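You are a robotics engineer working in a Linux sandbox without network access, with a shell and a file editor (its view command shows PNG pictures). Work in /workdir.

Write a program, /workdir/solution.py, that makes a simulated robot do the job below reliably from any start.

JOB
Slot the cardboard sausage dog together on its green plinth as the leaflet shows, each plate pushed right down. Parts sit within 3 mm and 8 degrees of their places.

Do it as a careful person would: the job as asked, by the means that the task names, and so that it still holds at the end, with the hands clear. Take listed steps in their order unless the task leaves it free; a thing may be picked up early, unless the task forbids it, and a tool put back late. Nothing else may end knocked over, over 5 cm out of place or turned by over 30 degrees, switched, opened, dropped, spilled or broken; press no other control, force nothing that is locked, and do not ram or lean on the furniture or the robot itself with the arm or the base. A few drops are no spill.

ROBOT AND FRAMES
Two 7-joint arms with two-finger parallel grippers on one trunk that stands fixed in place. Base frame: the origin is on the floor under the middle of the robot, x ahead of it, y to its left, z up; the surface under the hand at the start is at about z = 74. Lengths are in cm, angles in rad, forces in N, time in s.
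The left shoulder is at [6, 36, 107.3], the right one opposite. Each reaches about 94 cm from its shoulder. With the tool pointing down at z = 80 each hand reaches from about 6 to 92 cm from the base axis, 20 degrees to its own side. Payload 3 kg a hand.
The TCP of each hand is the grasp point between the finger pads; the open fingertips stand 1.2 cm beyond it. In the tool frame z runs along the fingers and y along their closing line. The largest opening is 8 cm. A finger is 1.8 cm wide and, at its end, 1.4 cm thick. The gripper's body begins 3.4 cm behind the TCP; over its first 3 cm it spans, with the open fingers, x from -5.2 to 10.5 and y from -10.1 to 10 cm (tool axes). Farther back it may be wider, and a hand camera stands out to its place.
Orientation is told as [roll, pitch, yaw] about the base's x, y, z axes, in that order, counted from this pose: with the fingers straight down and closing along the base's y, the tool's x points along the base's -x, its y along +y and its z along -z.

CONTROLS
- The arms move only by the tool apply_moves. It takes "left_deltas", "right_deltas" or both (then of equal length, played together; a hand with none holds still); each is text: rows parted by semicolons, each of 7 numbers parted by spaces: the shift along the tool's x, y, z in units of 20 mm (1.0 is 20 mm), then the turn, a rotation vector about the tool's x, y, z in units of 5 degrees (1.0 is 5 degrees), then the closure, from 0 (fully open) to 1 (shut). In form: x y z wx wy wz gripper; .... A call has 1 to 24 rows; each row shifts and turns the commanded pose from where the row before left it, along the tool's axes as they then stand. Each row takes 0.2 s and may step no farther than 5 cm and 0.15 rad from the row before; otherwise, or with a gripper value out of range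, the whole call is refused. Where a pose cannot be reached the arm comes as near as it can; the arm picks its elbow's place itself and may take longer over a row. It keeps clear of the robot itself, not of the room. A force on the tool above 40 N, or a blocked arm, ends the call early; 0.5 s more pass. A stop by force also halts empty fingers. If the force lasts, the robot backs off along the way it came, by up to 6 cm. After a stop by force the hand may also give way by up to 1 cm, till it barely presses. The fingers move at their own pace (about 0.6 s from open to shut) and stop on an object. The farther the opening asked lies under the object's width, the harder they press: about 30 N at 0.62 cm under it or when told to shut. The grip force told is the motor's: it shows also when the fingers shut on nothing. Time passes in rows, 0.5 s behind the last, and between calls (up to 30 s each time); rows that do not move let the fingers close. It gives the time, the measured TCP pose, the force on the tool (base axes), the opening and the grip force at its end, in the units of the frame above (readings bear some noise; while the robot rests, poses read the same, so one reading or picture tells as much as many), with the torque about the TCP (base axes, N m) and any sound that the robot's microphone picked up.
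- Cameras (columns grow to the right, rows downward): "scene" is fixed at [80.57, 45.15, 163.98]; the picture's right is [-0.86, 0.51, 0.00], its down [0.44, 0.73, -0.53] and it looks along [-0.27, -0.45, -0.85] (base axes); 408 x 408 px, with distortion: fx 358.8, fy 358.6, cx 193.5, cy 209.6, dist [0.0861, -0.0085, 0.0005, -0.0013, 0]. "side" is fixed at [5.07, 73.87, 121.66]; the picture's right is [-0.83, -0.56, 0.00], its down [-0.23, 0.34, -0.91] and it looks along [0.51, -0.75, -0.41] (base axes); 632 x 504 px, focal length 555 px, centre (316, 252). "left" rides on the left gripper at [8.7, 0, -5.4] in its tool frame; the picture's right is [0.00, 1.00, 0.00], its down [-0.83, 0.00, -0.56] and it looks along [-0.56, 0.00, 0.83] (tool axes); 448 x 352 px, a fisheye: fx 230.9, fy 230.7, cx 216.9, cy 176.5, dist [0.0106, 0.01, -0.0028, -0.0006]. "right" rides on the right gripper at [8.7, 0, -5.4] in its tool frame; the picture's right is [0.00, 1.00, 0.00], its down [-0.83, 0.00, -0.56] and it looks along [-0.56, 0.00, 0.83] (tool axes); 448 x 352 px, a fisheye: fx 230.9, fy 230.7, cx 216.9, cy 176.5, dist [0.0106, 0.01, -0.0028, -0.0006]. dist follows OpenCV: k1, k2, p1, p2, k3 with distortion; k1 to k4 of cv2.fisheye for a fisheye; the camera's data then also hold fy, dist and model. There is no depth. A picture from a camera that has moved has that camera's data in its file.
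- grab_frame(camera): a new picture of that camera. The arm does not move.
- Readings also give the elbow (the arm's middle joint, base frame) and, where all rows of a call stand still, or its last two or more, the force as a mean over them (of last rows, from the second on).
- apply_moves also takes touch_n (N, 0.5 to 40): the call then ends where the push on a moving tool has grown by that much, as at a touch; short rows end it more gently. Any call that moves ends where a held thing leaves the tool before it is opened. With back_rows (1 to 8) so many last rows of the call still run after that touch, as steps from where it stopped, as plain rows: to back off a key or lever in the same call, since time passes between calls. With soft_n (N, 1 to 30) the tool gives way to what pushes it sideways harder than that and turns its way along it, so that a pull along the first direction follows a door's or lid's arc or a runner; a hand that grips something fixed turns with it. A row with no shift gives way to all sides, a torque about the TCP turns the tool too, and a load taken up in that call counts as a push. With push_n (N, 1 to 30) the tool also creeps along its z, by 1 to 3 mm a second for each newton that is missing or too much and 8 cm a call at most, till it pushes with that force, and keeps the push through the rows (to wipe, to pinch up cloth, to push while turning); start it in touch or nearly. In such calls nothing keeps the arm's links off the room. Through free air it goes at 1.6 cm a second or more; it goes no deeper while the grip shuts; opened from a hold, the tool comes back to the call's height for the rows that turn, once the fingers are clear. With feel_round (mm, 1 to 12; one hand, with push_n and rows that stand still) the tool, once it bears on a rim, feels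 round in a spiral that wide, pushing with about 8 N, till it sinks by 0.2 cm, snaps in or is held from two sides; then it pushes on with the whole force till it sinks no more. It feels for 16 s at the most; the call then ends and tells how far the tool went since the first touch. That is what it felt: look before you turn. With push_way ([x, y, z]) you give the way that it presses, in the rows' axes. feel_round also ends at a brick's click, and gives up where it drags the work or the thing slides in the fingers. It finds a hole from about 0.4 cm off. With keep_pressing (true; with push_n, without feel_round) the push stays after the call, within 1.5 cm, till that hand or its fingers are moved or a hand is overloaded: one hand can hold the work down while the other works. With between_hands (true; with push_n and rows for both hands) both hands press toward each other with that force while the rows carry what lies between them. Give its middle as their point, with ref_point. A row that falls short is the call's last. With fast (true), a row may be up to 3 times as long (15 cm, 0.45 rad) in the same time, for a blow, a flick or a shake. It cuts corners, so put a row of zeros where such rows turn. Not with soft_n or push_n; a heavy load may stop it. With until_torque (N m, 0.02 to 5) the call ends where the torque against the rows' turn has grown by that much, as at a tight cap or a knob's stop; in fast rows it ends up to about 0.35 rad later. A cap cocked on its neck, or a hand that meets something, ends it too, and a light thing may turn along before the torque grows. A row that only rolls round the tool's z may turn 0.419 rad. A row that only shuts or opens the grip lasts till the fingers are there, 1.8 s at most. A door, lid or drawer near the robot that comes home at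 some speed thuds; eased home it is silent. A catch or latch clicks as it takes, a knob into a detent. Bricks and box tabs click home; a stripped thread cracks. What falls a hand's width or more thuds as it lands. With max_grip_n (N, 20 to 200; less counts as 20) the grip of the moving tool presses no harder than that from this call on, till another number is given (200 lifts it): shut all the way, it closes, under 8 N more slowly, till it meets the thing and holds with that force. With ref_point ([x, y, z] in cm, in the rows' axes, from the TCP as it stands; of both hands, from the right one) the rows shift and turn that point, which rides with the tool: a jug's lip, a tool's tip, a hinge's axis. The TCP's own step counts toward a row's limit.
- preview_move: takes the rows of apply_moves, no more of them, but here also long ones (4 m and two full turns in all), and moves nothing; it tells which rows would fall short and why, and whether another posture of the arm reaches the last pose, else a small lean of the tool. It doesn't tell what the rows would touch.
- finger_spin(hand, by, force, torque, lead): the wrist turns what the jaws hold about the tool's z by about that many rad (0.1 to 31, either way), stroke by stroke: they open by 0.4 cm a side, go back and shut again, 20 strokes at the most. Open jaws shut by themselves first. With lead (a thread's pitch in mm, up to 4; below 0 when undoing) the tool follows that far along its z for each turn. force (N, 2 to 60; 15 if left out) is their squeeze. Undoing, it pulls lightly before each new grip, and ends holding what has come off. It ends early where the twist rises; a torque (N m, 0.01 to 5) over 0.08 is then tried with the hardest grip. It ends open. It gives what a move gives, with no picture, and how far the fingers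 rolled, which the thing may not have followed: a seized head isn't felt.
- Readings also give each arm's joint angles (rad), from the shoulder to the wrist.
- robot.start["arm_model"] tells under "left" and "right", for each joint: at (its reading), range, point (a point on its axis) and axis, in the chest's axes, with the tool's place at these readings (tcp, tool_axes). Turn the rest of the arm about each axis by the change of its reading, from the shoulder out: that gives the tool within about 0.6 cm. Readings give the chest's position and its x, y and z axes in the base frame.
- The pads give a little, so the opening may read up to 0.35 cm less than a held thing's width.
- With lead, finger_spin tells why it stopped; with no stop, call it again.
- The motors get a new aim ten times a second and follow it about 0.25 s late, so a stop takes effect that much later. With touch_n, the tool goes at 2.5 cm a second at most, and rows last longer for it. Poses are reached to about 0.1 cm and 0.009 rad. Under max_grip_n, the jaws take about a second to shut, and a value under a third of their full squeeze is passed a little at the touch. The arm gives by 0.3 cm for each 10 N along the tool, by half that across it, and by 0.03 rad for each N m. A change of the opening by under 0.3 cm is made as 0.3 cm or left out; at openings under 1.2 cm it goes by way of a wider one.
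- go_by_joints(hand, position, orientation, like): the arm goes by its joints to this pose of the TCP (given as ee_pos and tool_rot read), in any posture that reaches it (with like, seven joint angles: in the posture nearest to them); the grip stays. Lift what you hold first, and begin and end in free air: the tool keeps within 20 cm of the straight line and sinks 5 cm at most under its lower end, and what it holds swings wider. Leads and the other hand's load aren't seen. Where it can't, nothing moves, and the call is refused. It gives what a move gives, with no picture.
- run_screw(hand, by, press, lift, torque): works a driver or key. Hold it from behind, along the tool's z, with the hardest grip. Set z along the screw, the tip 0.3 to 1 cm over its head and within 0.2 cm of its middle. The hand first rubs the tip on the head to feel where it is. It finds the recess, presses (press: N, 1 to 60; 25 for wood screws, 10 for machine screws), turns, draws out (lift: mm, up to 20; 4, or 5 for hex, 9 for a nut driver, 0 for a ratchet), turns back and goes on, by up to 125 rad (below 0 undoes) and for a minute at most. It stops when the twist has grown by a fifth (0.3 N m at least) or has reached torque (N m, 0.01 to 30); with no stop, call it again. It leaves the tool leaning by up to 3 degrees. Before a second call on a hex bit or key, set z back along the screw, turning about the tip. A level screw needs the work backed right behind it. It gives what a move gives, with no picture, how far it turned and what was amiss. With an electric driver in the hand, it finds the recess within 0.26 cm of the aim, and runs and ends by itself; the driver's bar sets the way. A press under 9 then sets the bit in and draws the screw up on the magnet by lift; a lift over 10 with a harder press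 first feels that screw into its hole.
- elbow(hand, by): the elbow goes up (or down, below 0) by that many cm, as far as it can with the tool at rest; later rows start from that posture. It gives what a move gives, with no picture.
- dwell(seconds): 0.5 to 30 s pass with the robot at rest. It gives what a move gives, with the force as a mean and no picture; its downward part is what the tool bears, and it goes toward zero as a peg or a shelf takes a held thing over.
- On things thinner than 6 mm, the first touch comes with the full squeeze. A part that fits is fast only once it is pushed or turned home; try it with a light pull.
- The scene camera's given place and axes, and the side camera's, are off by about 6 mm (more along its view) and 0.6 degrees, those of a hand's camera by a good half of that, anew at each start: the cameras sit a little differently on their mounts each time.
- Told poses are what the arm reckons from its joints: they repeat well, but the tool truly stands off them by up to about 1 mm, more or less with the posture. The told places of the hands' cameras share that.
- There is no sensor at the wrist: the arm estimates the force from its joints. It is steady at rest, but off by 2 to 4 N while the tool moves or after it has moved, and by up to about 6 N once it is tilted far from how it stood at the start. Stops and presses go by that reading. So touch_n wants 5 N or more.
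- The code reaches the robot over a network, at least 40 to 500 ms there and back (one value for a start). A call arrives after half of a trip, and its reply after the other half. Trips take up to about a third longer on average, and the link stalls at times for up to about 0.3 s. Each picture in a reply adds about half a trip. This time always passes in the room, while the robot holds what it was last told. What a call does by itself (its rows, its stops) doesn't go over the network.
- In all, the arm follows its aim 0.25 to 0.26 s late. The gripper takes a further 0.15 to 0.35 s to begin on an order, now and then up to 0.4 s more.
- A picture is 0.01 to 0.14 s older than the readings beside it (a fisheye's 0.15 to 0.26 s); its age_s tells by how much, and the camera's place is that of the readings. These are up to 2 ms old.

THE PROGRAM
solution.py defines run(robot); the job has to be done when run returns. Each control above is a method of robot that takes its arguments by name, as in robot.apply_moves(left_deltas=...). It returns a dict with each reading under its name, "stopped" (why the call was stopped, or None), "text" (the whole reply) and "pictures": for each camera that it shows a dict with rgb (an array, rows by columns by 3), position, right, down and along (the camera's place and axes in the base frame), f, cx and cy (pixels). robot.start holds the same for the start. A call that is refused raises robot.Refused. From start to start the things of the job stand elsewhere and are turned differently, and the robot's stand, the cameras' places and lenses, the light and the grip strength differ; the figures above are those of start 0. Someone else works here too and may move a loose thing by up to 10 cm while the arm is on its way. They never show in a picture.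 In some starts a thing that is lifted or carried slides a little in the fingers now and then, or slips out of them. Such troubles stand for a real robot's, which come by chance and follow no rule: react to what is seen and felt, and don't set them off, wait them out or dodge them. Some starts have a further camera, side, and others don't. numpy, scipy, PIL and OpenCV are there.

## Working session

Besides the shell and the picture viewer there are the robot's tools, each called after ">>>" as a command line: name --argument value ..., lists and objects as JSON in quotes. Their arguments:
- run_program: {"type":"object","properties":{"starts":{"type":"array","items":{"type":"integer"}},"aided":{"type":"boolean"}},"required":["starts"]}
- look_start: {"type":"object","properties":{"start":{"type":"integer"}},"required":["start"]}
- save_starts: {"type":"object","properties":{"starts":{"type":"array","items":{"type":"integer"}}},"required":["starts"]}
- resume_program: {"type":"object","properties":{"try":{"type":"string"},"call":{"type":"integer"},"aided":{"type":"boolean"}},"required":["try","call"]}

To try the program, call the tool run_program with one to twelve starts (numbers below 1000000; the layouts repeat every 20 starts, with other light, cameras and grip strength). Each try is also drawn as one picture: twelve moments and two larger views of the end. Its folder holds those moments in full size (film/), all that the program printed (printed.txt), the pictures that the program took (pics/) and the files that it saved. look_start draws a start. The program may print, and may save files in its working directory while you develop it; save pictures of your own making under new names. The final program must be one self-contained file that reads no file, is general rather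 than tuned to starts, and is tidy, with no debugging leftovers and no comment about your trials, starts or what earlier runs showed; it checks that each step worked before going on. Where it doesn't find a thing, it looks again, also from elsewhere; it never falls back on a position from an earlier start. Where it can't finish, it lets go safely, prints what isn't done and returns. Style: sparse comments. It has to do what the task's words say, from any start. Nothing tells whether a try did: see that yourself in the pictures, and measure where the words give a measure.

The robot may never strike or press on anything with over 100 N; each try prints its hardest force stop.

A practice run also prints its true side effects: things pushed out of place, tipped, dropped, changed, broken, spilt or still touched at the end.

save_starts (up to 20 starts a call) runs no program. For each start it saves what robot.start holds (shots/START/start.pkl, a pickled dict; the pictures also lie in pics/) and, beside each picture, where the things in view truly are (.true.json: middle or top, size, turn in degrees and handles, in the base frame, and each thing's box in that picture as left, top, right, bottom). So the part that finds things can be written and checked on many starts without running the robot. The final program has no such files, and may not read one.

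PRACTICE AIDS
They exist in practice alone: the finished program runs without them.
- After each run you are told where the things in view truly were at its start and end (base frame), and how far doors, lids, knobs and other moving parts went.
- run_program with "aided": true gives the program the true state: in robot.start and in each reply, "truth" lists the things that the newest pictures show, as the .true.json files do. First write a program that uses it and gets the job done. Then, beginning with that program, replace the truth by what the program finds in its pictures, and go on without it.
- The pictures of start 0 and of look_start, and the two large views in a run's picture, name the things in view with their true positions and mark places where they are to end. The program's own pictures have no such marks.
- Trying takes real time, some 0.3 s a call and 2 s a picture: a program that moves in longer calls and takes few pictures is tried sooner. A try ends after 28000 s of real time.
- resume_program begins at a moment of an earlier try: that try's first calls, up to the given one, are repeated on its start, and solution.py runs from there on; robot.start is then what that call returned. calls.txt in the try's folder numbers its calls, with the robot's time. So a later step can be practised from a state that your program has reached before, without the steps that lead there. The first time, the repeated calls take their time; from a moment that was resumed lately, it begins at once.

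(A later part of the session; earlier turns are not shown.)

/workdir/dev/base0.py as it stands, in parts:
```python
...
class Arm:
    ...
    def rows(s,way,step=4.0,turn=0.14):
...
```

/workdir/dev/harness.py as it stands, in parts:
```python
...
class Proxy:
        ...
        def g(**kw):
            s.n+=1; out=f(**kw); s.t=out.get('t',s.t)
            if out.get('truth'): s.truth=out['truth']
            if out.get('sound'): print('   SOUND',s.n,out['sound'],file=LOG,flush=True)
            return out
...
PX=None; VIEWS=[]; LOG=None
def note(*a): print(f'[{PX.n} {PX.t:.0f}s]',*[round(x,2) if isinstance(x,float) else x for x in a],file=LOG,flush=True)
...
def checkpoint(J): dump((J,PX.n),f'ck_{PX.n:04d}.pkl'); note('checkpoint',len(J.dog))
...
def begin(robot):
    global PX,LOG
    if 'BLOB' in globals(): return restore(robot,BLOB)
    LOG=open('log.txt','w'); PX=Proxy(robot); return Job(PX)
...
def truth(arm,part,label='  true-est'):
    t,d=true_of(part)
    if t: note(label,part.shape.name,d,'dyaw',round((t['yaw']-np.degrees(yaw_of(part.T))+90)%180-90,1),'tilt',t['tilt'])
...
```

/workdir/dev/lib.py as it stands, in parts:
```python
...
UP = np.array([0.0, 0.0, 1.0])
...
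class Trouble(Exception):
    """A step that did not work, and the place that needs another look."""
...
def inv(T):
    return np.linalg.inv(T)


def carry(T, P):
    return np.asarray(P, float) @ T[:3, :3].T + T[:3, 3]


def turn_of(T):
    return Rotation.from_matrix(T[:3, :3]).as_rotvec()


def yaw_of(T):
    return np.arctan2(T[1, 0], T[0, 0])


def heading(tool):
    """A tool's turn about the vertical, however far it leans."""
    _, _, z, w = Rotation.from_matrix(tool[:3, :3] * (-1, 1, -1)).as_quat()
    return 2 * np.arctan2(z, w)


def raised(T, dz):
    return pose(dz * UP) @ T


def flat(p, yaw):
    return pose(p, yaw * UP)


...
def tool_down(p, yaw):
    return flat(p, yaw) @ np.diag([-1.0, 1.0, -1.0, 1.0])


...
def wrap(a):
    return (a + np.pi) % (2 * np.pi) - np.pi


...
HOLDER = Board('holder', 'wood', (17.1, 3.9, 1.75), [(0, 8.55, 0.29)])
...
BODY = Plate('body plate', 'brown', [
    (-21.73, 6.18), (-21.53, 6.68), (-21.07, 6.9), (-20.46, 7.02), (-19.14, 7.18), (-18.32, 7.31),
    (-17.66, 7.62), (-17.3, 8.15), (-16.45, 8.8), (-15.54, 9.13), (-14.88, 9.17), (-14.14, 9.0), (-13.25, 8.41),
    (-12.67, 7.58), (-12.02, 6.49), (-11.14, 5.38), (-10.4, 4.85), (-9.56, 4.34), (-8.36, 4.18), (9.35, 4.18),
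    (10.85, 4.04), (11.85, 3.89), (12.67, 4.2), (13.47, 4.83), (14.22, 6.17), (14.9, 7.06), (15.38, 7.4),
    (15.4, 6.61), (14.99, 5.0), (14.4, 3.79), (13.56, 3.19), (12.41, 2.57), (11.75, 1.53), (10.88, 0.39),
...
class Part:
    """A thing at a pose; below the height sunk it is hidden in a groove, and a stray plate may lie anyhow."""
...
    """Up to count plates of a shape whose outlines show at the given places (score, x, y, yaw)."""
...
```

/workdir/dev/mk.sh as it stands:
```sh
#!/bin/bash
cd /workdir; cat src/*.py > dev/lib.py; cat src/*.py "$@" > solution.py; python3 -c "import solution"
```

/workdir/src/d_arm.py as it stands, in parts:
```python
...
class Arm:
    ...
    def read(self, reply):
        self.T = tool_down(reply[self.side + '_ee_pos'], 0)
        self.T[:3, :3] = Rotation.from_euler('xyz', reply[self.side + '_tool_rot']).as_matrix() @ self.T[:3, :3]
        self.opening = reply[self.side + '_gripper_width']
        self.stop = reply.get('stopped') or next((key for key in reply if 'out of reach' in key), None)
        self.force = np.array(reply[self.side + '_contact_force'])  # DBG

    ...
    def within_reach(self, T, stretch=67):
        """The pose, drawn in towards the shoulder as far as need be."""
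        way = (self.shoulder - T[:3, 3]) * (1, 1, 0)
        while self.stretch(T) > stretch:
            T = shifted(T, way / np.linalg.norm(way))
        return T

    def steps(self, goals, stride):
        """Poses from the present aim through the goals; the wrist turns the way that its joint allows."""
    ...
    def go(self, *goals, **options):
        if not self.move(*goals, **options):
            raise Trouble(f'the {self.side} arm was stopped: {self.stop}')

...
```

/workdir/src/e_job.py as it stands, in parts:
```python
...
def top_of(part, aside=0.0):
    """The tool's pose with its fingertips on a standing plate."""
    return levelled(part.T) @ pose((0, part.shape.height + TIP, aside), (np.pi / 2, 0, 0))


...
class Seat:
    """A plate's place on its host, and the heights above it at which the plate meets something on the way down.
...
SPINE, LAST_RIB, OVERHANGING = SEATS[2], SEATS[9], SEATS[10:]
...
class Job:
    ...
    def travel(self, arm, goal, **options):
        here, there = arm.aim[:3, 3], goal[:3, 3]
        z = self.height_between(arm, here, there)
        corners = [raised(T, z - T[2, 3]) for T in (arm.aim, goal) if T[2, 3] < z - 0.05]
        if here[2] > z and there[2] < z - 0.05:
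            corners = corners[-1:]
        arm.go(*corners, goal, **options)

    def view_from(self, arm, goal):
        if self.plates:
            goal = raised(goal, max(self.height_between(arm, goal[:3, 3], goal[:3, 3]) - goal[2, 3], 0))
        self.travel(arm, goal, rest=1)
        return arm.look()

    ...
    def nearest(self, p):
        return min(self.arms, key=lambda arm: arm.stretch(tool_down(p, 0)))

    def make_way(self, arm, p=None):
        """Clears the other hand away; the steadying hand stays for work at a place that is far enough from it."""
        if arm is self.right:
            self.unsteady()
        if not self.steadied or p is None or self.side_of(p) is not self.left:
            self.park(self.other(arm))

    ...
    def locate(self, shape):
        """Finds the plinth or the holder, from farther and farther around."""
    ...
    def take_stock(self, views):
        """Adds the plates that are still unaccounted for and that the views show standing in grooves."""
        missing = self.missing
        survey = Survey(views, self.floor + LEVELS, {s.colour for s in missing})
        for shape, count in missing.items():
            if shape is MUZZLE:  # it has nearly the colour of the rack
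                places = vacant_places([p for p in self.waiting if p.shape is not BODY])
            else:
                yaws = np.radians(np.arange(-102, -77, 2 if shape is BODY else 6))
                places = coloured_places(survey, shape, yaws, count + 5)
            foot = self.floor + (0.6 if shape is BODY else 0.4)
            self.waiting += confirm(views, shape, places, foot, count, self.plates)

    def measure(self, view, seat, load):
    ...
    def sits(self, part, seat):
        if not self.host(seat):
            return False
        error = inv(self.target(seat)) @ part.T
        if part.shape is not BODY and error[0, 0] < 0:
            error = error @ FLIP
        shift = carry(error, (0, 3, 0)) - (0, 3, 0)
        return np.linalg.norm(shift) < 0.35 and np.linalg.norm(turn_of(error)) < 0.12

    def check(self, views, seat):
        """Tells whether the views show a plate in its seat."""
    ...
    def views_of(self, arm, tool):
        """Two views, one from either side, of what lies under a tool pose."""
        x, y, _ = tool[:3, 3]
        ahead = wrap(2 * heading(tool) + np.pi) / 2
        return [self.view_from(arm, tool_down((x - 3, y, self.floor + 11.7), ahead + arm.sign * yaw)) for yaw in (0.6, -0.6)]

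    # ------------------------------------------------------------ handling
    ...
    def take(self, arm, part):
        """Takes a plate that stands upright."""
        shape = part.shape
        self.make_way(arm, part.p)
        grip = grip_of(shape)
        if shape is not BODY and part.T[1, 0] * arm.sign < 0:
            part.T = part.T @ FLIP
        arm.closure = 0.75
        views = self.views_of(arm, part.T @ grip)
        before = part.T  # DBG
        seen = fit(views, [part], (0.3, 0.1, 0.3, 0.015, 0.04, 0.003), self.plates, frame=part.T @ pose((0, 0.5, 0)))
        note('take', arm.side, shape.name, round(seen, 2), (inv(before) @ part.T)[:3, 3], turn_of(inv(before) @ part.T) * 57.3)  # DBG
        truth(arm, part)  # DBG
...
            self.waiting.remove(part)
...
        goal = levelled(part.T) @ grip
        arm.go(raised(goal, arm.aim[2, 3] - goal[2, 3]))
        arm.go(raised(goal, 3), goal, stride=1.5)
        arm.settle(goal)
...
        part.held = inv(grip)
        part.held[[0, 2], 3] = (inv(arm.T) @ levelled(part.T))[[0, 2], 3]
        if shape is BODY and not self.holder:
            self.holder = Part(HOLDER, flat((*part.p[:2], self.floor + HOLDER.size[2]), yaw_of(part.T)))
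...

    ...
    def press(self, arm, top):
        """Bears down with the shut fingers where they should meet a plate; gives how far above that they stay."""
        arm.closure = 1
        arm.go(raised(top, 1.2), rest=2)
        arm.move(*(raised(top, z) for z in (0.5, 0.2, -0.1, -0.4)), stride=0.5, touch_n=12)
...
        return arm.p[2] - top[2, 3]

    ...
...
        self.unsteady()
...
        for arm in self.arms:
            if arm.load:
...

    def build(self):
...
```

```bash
        note('take', arm.side, shape.name, round(seen, 2), (inv(before) @ part.T)[:3, 3], turn_of(inv(before) @ part.T) * 57.3)  # DBG
        truth(arm, part)  # DBG
        if seen < 0.55:
            self.waiting.remove(part)
            raise Trouble(f'the {shape.name} is not where it stood', part.p)
        goal = levelled(part.T) @ grip
        arm.go(raised(goal, arm.aim[2, 3] - goal[2, 3]))
        arm.go(raised(goal, 3), goal, stride=1.5)
        arm.settle(goal)
        arm.shut_on(part, 0.25, 0.6, max_grip_n=200)
        part.held = inv(grip)
        part.held[[0, 2], 3] = (inv(arm.T) @ levelled(part.T))[[0, 2], 3]
        if shape is BODY and not self.holder:
            self.holder = Part(HOLDER, flat((*part.p[:2], self.floor + HOLDER.size[2]), yaw_of(part.T)))
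        self.draw_out(arm, part)

    def sink(self, arm, seat, target, start):
        """Lowers the held plate from a height above its seat; gives the height at which it ends."""
        held = arm.load.held
        first, *rest = (target @ T @ inv(held) for T in seat.way_in(start))
        if arm.move(first, stride=0.5, touch_n=8):
            arm.settle(first, held[:3, 3])
            gap(arm, self.host(seat), seat)  # DBG
            arm.move(*rest, stride=0.4, touch_n=7)
        note('    sink', round((arm.T @ held - target)[2, 3], 2), 'of', seat.release, seat.stops, arm.force)  # DBG
        return (arm.T @ held - target)[2, 3]

    def insert(self, arm, seat):
        """Lowers the held plate into its seat; where it is caught, it is lifted a little and tried beside that."""
        part, entry = arm.load, seat.stops[2]
        self.travel(arm, raised(self.target(seat) @ inv(part.held), entry + 3), rest=1)
        if seat in OVERHANGING:
            self.steady()
        if not self.measure(arm.look(), seat, part):
            raise Trouble(f'the {seat.host.name} is not where it stood', self.target(seat)[:3, 3])
        target = levelled(self.target(seat))
        height = self.sink(arm, seat, target, entry + 0.3)
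        tries = seat.offsets(height)
        while height > seat.free and tries:
            trial = target @ pose(tries.pop(0))
            arm.go(raised(arm.aim, arm.p[2] - arm.aim[2, 3] + 0.4), stride=0.5)
            reached = self.sink(arm, seat, trial, height + 0.4)
            if reached < height - 0.4:
                target, height, tries = trial, reached, seat.offsets(reached)
        if height > seat.free:
            arm.go(raised(arm.aim, max(entry + 2 - height, 1)), stride=0.5)
            raise Trouble(f'the {part.shape.name} does not go into its slot')

    def let_go(self, arm, T, resting=True):
        part = arm.load
        if resting:
            arm.go(raised(arm.aim, arm.p[2] - arm.aim[2, 3]))
        arm.set_opening(0.95)
        part.T, part.stray = T, False
        arm.go(arm.aim @ pose(-(HOLDS[part.shape][1] + 0.8) * UP), stride=0.7)
        return part

    def press(self, arm, top):
        """Bears down with the shut fingers where they should meet a plate; gives how far above that they stay."""
        arm.closure = 1
        arm.go(raised(top, 1.2), rest=2)
        arm.move(*(raised(top, z) for z in (0.5, 0.2, -0.1, -0.4)), stride=0.5, touch_n=12)
        note('  press', round(arm.p[2] - top[2, 3], 2), arm.force)  # DBG
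        return arm.p[2] - top[2, 3]

    def steady(self):
        """The right hand bears on the last rib, so that work on the overhanging head does not tip the dog."""
        if self.steadied:
            return
        if not self.left.load:
            self.park(self.left)
        top = turned(top_of(self.dog[LAST_RIB]), 0.87)
        self.right.closure = 1
        self.travel(self.right, raised(top, 3.5))
        self.steadied = True
        if abs(self.press(self.right, top @ pose((0, 0, TIP), (0, -0.38, 0)) @ pose((-0.9, 0, -TIP)))) > 0.35:
            raise Trouble('the dog is not where it stood', self.plinth.p)

    def gap_to_racks(self, T):
        """How far the dog on a plinth at T stays from the middle of any plate that has to be taken beside it."""
        spine = carry(T, grid(np.linspace(-21.7, 15.4, 40), [0]))
        gaps = [9]
        for part in self.waiting:
            if part.shape not in (LEG, BODY):
                Q = carry(inv(part.T), spine)
                gaps += list(Q[abs(Q[:, 2]) < 11.5, 0] * np.sign(carry(inv(part.T), T[:3, 3])[0]))
        return min(gaps)

    def make_room(self, arm, seat):
        """Slides the plinth by the leg in it, by little, if the dog would stand in the way of the hands."""
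        def cost(T, shift, yaw):
            strain = max(a.stretch(T @ s.place @ grip_of(s.shape)) for a, s in zip(self.arms, SEATS))
            return 20 * max(5.7 - self.gap_to_racks(T), 0) + 20 * max(strain - 67, 0) + abs(shift) + 20 * abs(yaw)

        before = self.plinth.T
        if self.room_made or self.gap_to_racks(before) > 5.4:
            return
        self.room_made = True
        options = [(turned(shifted(before, (0, shift, 0)), yaw), shift, yaw)
                   for shift, yaw in product(np.arange(-4.25, 4.3, 0.25), np.radians(np.arange(-24, 25, 4)))]
        best, shift, yaw = min(options, key=lambda option: cost(*option))
        note('room', round(self.gap_to_racks(before), 2), shift, np.degrees(yaw), round(self.gap_to_racks(best), 2))  # DBG
        start = raised(arm.aim, arm.p[2] - arm.aim[2, 3] + 0.15)
        end = best @ inv(before) @ start
        self.plinth.T = best
        arm.go(start, *(turned(shifted(start, k * (end - start)[:3, 3]), k * yaw) for k in np.linspace(0.1, 1, 10)),
               stride=0.6)
        arm.go(*(raised(turned(end, 0.018 * (-1) ** k), 0.2 * k) for k in range(5) for _ in range(3)),
               raised(end, 1.5), raised(end, 3))
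        self.insert(arm, seat)

    # ------------------------------------------------------------ plates that have slid or fallen

    def touch_down(self, arm, T):
        """Lowers the held plate onto a flat top, and learns from that how far it hangs down."""
        part = arm.load
        goal = T @ inv(part.held)
        self.travel(arm, raised(goal, 3.2))
        if arm.move(raised(goal, -1.5), stride=0.4, touch_n=6):
            raise Trouble(f'the {part.shape.name} met nothing to stand on', T[:3, 3])
        note('  touch', arm.p[2] - goal[2, 3])  # DBG
        part.held = part.held @ pose((0, goal[2, 3] - arm.p[2] + 0.07, 0))

    def shelve(self, arm):
        """Stands the held plate where either hand can take it afresh: a leg on the plinth, the rest in the holder."""
        part = arm.load
        self.make_way(arm)
        if part.shape is not BODY and part.held[0, 0] < 0:
            part.held = part.held @ FLIP
        yaw = 0 if arm is self.right or part.shape is BODY else np.pi
        if part.shape is LEG:
            T = levelled(self.plinth.T @ upright((0, 0, 0), -np.pi / 2))
            self.touch_down(arm, T)
        else:
            def room(seat):
                T = self.target(seat)
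                strain = max(a.stretch(T @ grip_of(seat.shape)) for a in self.arms)
                near = min(np.linalg.norm((p.hull - T[:3, 3])[:, :2], axis=1).min() for p in self.plates)
                return min(near, 12) - max(strain - 64, 0)

            seat = max((Seat(part.shape, HOLDER, upright((x, 0, -1.15), yaw), (1.15,) * 3)
                        for x in ((0,) if part.shape is BODY else (-4, 0, 4))), key=room)
            if part.stray:
                self.touch_down(arm, self.target(seat) @ pose((0, 1.15, 0.9)))
            self.insert(arm, seat)
            T, part.sunk = self.target(seat), 1.3
        self.waiting.append(self.let_go(arm, T))

    def best_grip(self, arm, part):
        points = self.obstacles(but=part)
        points = points[np.linalg.norm((points - part.centre)[:, :2], axis=1) < 25]
        options = []
        for merit, kind, tool, opening in grips_on(part):
            room = clearance(tool, opening, points[points[:, 2] > tool[2, 3] - TIP + 0.25])
            if room > 0.05 and arm.stretch(tool) < Arm.REACH:
                ease = -0.05 * abs(wrap(heading(tool) + arm.sign * 0.5))
                options.append((merit + ease + min(room, 0.6), kind, tool, opening))
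        return max(options, key=lambda option: option[0], default=None)

    def pick_up(self, arm, part):
        """Takes a stray plate as it lies; gives the kind of grip."""
        self.make_way(arm)
        arm.closure = 1
        seen = fit_stray(self.views_of(arm, self.best_grip(arm, part)[2]), part, self.plates, (5, 3, 2))
        note('pick up', arm.side, part.shape.name, seen, part.centre, part.T[:3, 1], part.T[:3, 2])  # DBG
        truth(None, part)  # DBG
        option = self.best_grip(arm, part)
        if seen < 0.45 or not option:
            self.waiting.remove(part)
            raise Trouble(f'the {part.shape.name} is not where it lay', part.centre)
        _, kind, tool, opening = option
        note('  grip', kind, tool[:3, 3], heading(tool), opening, option[0])  # DBG
        arm.closure = 1 - opening / 8
        self.travel(arm, raised(tool, part.hull[:, 2].max() - tool[2, 3] + TIP + 1), rest=2)
        arm.settle(arm.aim)
        if not arm.move(raised(tool, 0 if kind == 'faces' else -0.25), stride=0.3, touch_n=6):
            arm.go(raised(arm.aim, 0.06))
        note('  down', arm.p[2] - tool[2, 3], arm.stop)  # DBG
        if kind == 'faces':
            arm.shut_on(part, 0.25, 0.6, max_grip_n=200)
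            low, centre = part.hull[:, 2].min(), part.centre
            lean = np.cross(part.T[:3, 2], arm.T[:3, 1] * np.sign(part.T[:3, 2] @ arm.T[:3, 1]))
            part.T = about(centre, lean * np.arcsin(np.linalg.norm(lean)) / (np.linalg.norm(lean) + 1e-9)) @ part.T
            part.T = shifted(part.T, arm.T[:3, 1] * ((arm.p - centre) @ arm.T[:3, 1]) + (low - part.hull[:, 2].min()) * UP)
        else:
            arm.shut_on(part, opening - 3, opening - 0.3, max_grip_n=20)
        note('  shut', arm.opening)  # DBG
        part.held = inv(arm.T) @ part.T
        self.draw_out(arm, part)
        return kind

    def lay_flat(self, arm):
        """Lays the held plate down where there is room to take it by its sides."""
        part, points, options = arm.load, self.obstacles(), []
        self.make_way(arm)
        spots = grid(np.arange(self.rows[0] - 2, self.rows[1], 1.5), self.middle + np.arange(-36, 37, 1.5))
        free = np.array([np.linalg.norm((points - p)[:, :2], axis=1).min() for p in spots])
        for side in (1, -1):
            tool = tool_down((0, 0, 0), 0)
            normal = side * (tool @ part.held)[:3, 2]
            if normal[2] < -0.1:
                continue
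            axis = np.cross(normal, UP) + 1e-6
            axis, slope = axis / np.linalg.norm(axis), np.arccos(min(normal[2], 1))
            tilt = 0 if slope < 0.9 else 0.6
            tool = pose(turn=tilt * axis) @ tool
            hull = carry(tool @ part.held, part.shape.hull)
            pivot = hull[hull[:, 2].argmin()]
            lying = about(pivot, (slope - tilt) * axis) @ tool @ part.held
            origin = carry(lying, part.shape.centre)
            while clearance(tool, 8, grid(range(-12, 13), range(-12, 13), origin[2] - 0.6)) < 0.15:
                origin[2] -= 0.2
            for spot, yaw in product(spots[np.argsort(-free)[:20]], np.arange(12) * np.pi / 6):
                W = flat(spot + (self.floor + 0.7) * UP, yaw) @ pose(-origin)
                pinch = tool_down(spot + (self.floor + TIP) * UP, yaw_of(W @ lying @ pose(turn=np.pi / 2 * UP)))
                room = min(clearance(W @ tool, 8, points), clearance(pinch, 8, points), 2)
                room += 0.3 * min(np.linalg.norm((points - spot)[:, :2], axis=1).min(), 7)
                strain = max(max(arm.stretch(T) for T in (W @ tool, pinch)) - 64, 0)
                options.append((room - strain - 0.2 * abs(wrap(yaw + arm.sign * 0.8)), W @ tool, spot))
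        _, goal, spot = max(options, key=lambda option: option[0])
        note('lay flat', spot, _)  # DBG
        self.travel(arm, raised(tool_down(goal[:3, 3], heading(goal)), 8))
        arm.go(raised(goal, 5))
        arm.move(goal, stride=0.5, touch_n=6)
        arm.set_opening(min(arm.opening + 3, 8))
        arm.go(arm.aim @ pose(-3 * UP), stride=0.7)
        arm.go(raised(tool_down(arm.p, heading(goal)), 5))
        self.look_again(spot + self.floor * UP)

    def hand_over(self, giver):
        """Turns a plate that is held by its sides upright, and takes it by its faces with the other hand."""
        taker, part = self.other(giver), giver.load
        self.make_way(giver)
        way = np.array([0.17, -giver.sign * 0.985, 0])
        lying = tool_down((0, 0, 0), 0) @ part.held
        down = flat((0, 0, 0), np.arctan2(way[1], way[0]) - np.arctan2(lying[1, 1], lying[0, 1])) @ tool_down((0, 0, 0), 0)
        level = pose(turn=np.pi / 2 * np.cross(way, UP)) @ down
        spot = np.array([46, self.middle, self.floor + 23]) - carry(level @ part.held, part.shape.centre) * (1, 1, 0)
        self.travel(giver, shifted(down, spot))
        try:
            giver.go(shifted(level, spot), rest=1)
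            part.T = levelled(giver.T @ part.held)
            if part.shape is not BODY and part.T[0, 0] > 0:
                part.T = part.T @ FLIP
            grip = grip_of(part.shape, HOLDS[BODY] if part.shape is BODY else (0, 0.37 * part.shape.height))
            goal = shifted(part.T @ grip, -0.08 * way)
            taker.closure = 0.7
            taker.go(raised(taker.aim, goal[2, 3] + 5 - taker.p[2]), raised(goal, 5))
            taker.go(goal, stride=0.6, touch_n=10)
            taker.settle(goal)
            taker.shut_on(part, 0.25, 0.6, max_grip_n=200)
            note('  handed', taker.opening, giver.opening, taker.force, giver.force)  # DBG
            giver.set_opening(min(giver.opening + 1.6, 8))
            taker.load, part.held = part, inv(grip)
            giver.go(giver.aim @ pose(-3 * UP), stride=1)
        finally:
            aside = tool_down((50, self.middle + taker.sign * 30, taker.p[2] + 3), 0)
            taker.go(raised(taker.aim, 3), aside)
            giver.go(shifted(down, spot))

    def put_right(self, arm):
        """Gets a plate that is held in some other way than it should be out of the hand."""
        part = arm.load
        part.stray = True
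        upright_in_fingers = arm.opening < 0.7 and part.held[2, 1] < -0.93
        (self.shelve if upright_in_fingers else self.lay_flat)(arm)

    def rescue(self, part):
        """Brings a stray plate one step nearer to standing ready; tells whether a hand could get at it."""
        near = self.nearest(part.centre)
        arm = next((a for a in (near, self.other(near)) if self.best_grip(a, part)), None)
        if arm:
            if self.pick_up(arm, part) == 'sides':
                self.hand_over(arm)
                arm = self.other(arm)
            self.put_right(arm)
        return bool(arm)

    # ------------------------------------------------------------ building

    def fetch(self, seat):
        """Gives the arm that holds a plate for the seat."""
        for _ in range(4):
            if not any(self.rescue(p) for p in list(self.waiting) if p.stray and p.shape is seat.shape):
                break
        if seat in self.dog:
            return None
        goal = raised(self.target(seat) @ grip_of(seat.shape), 4)
        able = [self.left] if seat in OVERHANGING or seat is SPINE else self.arms
        able = [arm for arm in able if arm.stretch(goal) < Arm.REACH]
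        parts = [p for p in self.waiting if p.shape is seat.shape and not p.stray]
        if not able or not parts:
            raise Trouble(f'no {seat.shape.name} is to be had' if able else 'the dog is out of reach')
        near = min(able, key=lambda a: a.stretch(goal))
        part = max(parts, key=lambda p: (not self.side_of(p.p), near.sign * p.p[1]))
        arm = self.side_of(part.p) or near
        if arm not in able:
            self.take(arm, part)
            self.shelve(arm)
            arm = near
        if seat in OVERHANGING and self.side_of(part.p):
            self.steady()
        self.take(arm, part)
        return arm

    def fill(self, seat):
        arm = self.fetch(seat)
        if not arm:
            return
        self.insert(arm, seat)
        if not self.dog:
            self.make_room(arm, seat)
        part = self.dog[seat] = self.let_go(arm, self.target(seat), resting=not seat.release)
        good = False
        if seat.release:
            good = abs(self.press(arm, top_of(part, seat.aside))) < 0.25
            arm.go(raised(arm.aim, 2), stride=1)
        truth(arm, part, '  final')  # DBG
        if not good:
            self.make_way(arm)
            if not self.check(self.views_of(arm, part.T @ grip_of(part.shape)), seat):
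                del self.dog[seat]
                raise Trouble(f'the {part.shape.name} does not sit in its slot', part.p)

    def inspect(self):
        body, arm = self.dog[SPINE], self.left
        self.make_way(arm)
        arm.closure = 0
        spots = [tool_down(carry(body.T, (x, 13, 2)), yaw_of(body.T) + np.pi / 2 + yaw)
                 for x, yaw in ((-17, -0.9), (-12, 0.8), (-3, -0.8), (3, 0.8))]
        views = [self.view_from(arm, arm.within_reach(T)) for T in spots]
        copy = Part(BODY, body.T)
        if fit(views, [copy], (0.2, 0.1, 0.2, 0.02, 0.02, 0.005), [p for p in self.plates if p is not body]) < 0.45:
            raise Trouble('the dog is not where it stood', self.plinth.p)
        self.relocate(body, copy.T)
        for seat in SEATS[:2:-1]:
            if not self.check(views, seat):
                part = self.dog.pop(seat)
                raise Trouble(f'the {part.shape.name} does not sit in its slot', part.p)

    def recover(self, trouble):
        self.unsteady()
        if trouble.place is not None or self.missing:
            self.look_again(trouble.place)
        for arm in self.arms:
            if arm.load:
                self.put_right(arm)

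    def build(self):
        """Tells whether the dog is complete."""
        trouble = None
        for _ in range(ATTEMPTS):
            try:
                if not self.grooves:
                    self.survey()
                    checkpoint(self)  # DBG
                elif trouble:
                    self.recover(trouble)
                while seat := next((s for s in SEATS if s not in self.dog), None):
                    self.fill(seat)
                    checkpoint(self)  # DBG
                self.inspect()
                return True
            except Trouble as setback:
                print(setback)
                trouble = setback
                setback_seen(self, trouble)  # DBG
        return False
E
python3 - <<'E'
p='/workdir/src/e_job.py'; s=open(p).read()
s=s.replace("        self.steadied = False\n\n    @property\n    def plates","        self.rows = None\n        self.steadied = self.room_made = False\n\n    @property\n    def plates")
s=s.replace("SPINE, LAST_RIB,","ATTEMPTS = 14\nSPINE, LAST_RIB,")
open(p,'w').write(s)
p='/workdir/src/c_find.py'; s=open(p).read()
s=s.replace("def confirm(views, shape, places, foot, count, others):","def confirm(views, shape, places, foot, count, others, least=0.6):").replace("(3, 2, 1.5))) > 0.6:","(3, 2, 1.5))) > least:")
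open(p,'w').write(s)
E
dev/mk.sh
```

```text
(no output)
```

```bash
cd /workdir && python3 - <<'E'
p='/workdir/src/e_job.py'; s=open(p).read()
def rep(a,b):
    global s
    assert s.count(a)==1,(s.count(a),a)
    s=s.replace(a,b)
rep('''        x, y, _ = tool[:3, 3]
        ahead = wrap(2 * heading(tool) + np.pi) / 2
        return [self.view_from(arm, tool_down((x - 3, y, self.floor + 11.7), ahead + arm.sign * yaw)) for yaw in (0.6, -0.6)]
''','''        ahead = max(heading(tool) + np.pi / 2, heading(tool) - np.pi / 2, key=lambda a: np.cos(a + 0.4 * arm.sign))
        p = carry(flat((*tool[:2, 3], self.floor + 11.7), ahead), (-3, 0, 0))
        return [self.view_from(arm, arm.within_reach(tool_down(p, ahead + arm.sign * yaw))) for yaw in (0.6, -0.6)]
''')
rep('''        if shape is not BODY and part.T[1, 0] * arm.sign < 0:''','''        if shape is not BODY and np.cos(heading(part.T @ grip) + 0.9 * arm.sign) < 0:''')
rep('''        shift = carry(error, (0, 3, 0)) - (0, 3, 0)
        return np.linalg.norm(shift) < 0.35 and np.linalg.norm(turn_of(error)) < 0.12
''','''        shifts = carry(error, part.shape.hull) - part.shape.hull
        return np.linalg.norm(shifts, axis=1).max() < 0.6 and abs(shifts[:, 1].mean()) < 0.3
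''')
rep('''        if shape is BODY and not self.holder:
            self.holder = Part(HOLDER, flat((*part.p[:2], self.floor + HOLDER.size[2]), yaw_of(part.T)))
''','')
rep('''            self.waiting += confirm(views, shape, places, foot, count, self.plates)
''','''            found = confirm(views, shape, places, foot, count, self.plates)
            self.waiting += found
            if found and shape is BODY:
                self.holder = Part(HOLDER, flat((*found[0].p[:2], self.floor + HOLDER.size[2]), yaw_of(found[0].T)))
''')
rep('''            seat = max((Seat(part.shape, HOLDER''','''            self.holder = self.holder or self.locate(HOLDER)
            seat = max((Seat(part.shape, HOLDER''')
rep('''        good = False
        if seat.release:
            good = abs(self.press(arm, top_of(part, seat.aside))) < 0.25
            arm.go(raised(arm.aim, 2), stride=1)
        truth(arm, part, '  final')  # DBG
        if not good:
''','''        if not (seat.release and self.push_down(arm, seat)):
''')
rep('''    def steady(self):''','''    def push_down(self, arm, seat):
        """Pushes a plate right down; tells whether it ends at the height of its seat."""
        height = self.press(arm, top_of(self.dog[seat], seat.aside))
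        arm.go(raised(arm.aim, 2), stride=1)
        truth(arm, self.dog[seat], '  final')  # DBG
        return abs(height) < 0.25

    def steady(self):''')
rep('''            if not self.check(views, seat):
                part = self.dog.pop(seat)
                raise Trouble(f'the {part.shape.name} does not sit in its slot', part.p)
''','''            if not self.check(views, seat):
                top = top_of(self.dog[seat], seat.aside)
                arm = self.left if seat in OVERHANGING else self.nearest(top[:3, 3])
                self.make_way(arm)
                if seat in OVERHANGING:
                    self.steady()
                arm.closure = 1
                self.travel(arm, raised(top, 4))
                if not self.push_down(arm, seat):
                    raise Trouble(f'the {seat.shape.name} does not sit in its slot', self.dog.pop(seat).p)
''')
open(p,'w').write(s)
E
cat >> dev/harness.py <<'E'
def setback_seen(J,t):
    note('SETBACK',str(t)[:110],t.place); checkpoint(J)
    if CH['n']>=CH['max'] and 'chaos' not in str(t): CH['extra']+=1
    if CH['extra']>CH['most']: raise Enough('stuck')
class Enough(Exception): pass
CH=dict(p={},n=0,max=0,armed=None,rng=None,extra=0,most=99)
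_take=Job.take; _move=Arm.move; _shelve=Job.shelve
def take(J,arm,part):
    if CH['max']:
        if CH['n']>=CH['max'] and CH.get('stop'): raise Enough('all recovered')
        if CH['n']<CH['max'] and CH['rng'].random()<CH['p'].get(part.shape,CH['p'][None]): CH['armed']=(part,int(CH['rng'].integers(0,12)))
    _take(J,arm,part)
    if CH['armed']: CH['live']=True
def move(arm,*goals,stride=4.0,rest=0,**o):
    if CH.get('live') and arm.load and goals and 'touch_n' not in o:
        path=arm.steps(goals,stride); k=int(CH['rng'].integers(0,len(path))); CH['armed']=None; CH['live']=False; CH['n']+=1
        part=arm.load; rows=[]
        path=(path+[path[-1]]*3)[:k+3]
        for i,T in enumerate(path):
            d=inv(arm.aim)@T; arm.aim=T
            rows.append(' '.join(f'{v:.5f}' for v in (*d[:3, 3] / 2, *np.degrees(turn_of(d)) / 5, 1 if i<k else 0.8)))
        for i in range(-(-len(rows)%24),len(rows),24): arm.read(arm.robot.apply_moves(**{arm.side+'_deltas':'; '.join(rows[max(i,0):i+24])}))
        arm.aim=arm.T; arm.load=None; arm.closure=0.8
        raise Trouble(f'chaos: dropped {part.shape.name} at row {k}',path[-2][:3,3])
    return _move(arm,*goals,stride=stride,rest=rest,**o)
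Job.take=take; Arm.move=move
E
cat > dev/t_full.py <<'E'

def run(robot):
    J=begin(robot)
    if 'SETUP' in globals():
        CH['rng']=np.random.default_rng(int(abs(np.sum(robot.start['left_joint angles']))*1e4)+SEED); CH.update(SETUP)
    import builtins; g=globals(); g['print']=lambda *a,**k: None
    try:
        if 'BLOB' in g: J.recover(Trouble('resumed',g.get('PLACE')))
        r='DONE' if J.build() else 'GAVE UP'
    except Exception as e:
        r=repr(e)[:150]; note('EXC',repr(e),traceback.format_exc()[-900:]); checkpoint(J)
    builtins.print(r,len(J.dog),PX.n,round(PX.t),'drops',CH['n'])
    for t in PX.truth: note(t)
E
echo "SEED=1; SETUP=dict(p={None:0.8,LEG:0.3,BODY:0.0},max=3,stop=True,most=3)" > /tmp/setup.py
dev/mk.sh dev/harness.py /tmp/setup.py dev/t_full.py; grep -h "press" runs/018_start1[0357]/log.txt | awk '{print $4}' | sort -n | sed -n '1,3p;$p'; grep -h -B1 "measure" runs/018_start1[0357]/log.txt | grep press | awk '{print $4}' | tr '\n' ' '
```

```text
-0.13
-0.11
-0.11
0.06
-0.04 -0.03 -0.02 0.06 
```

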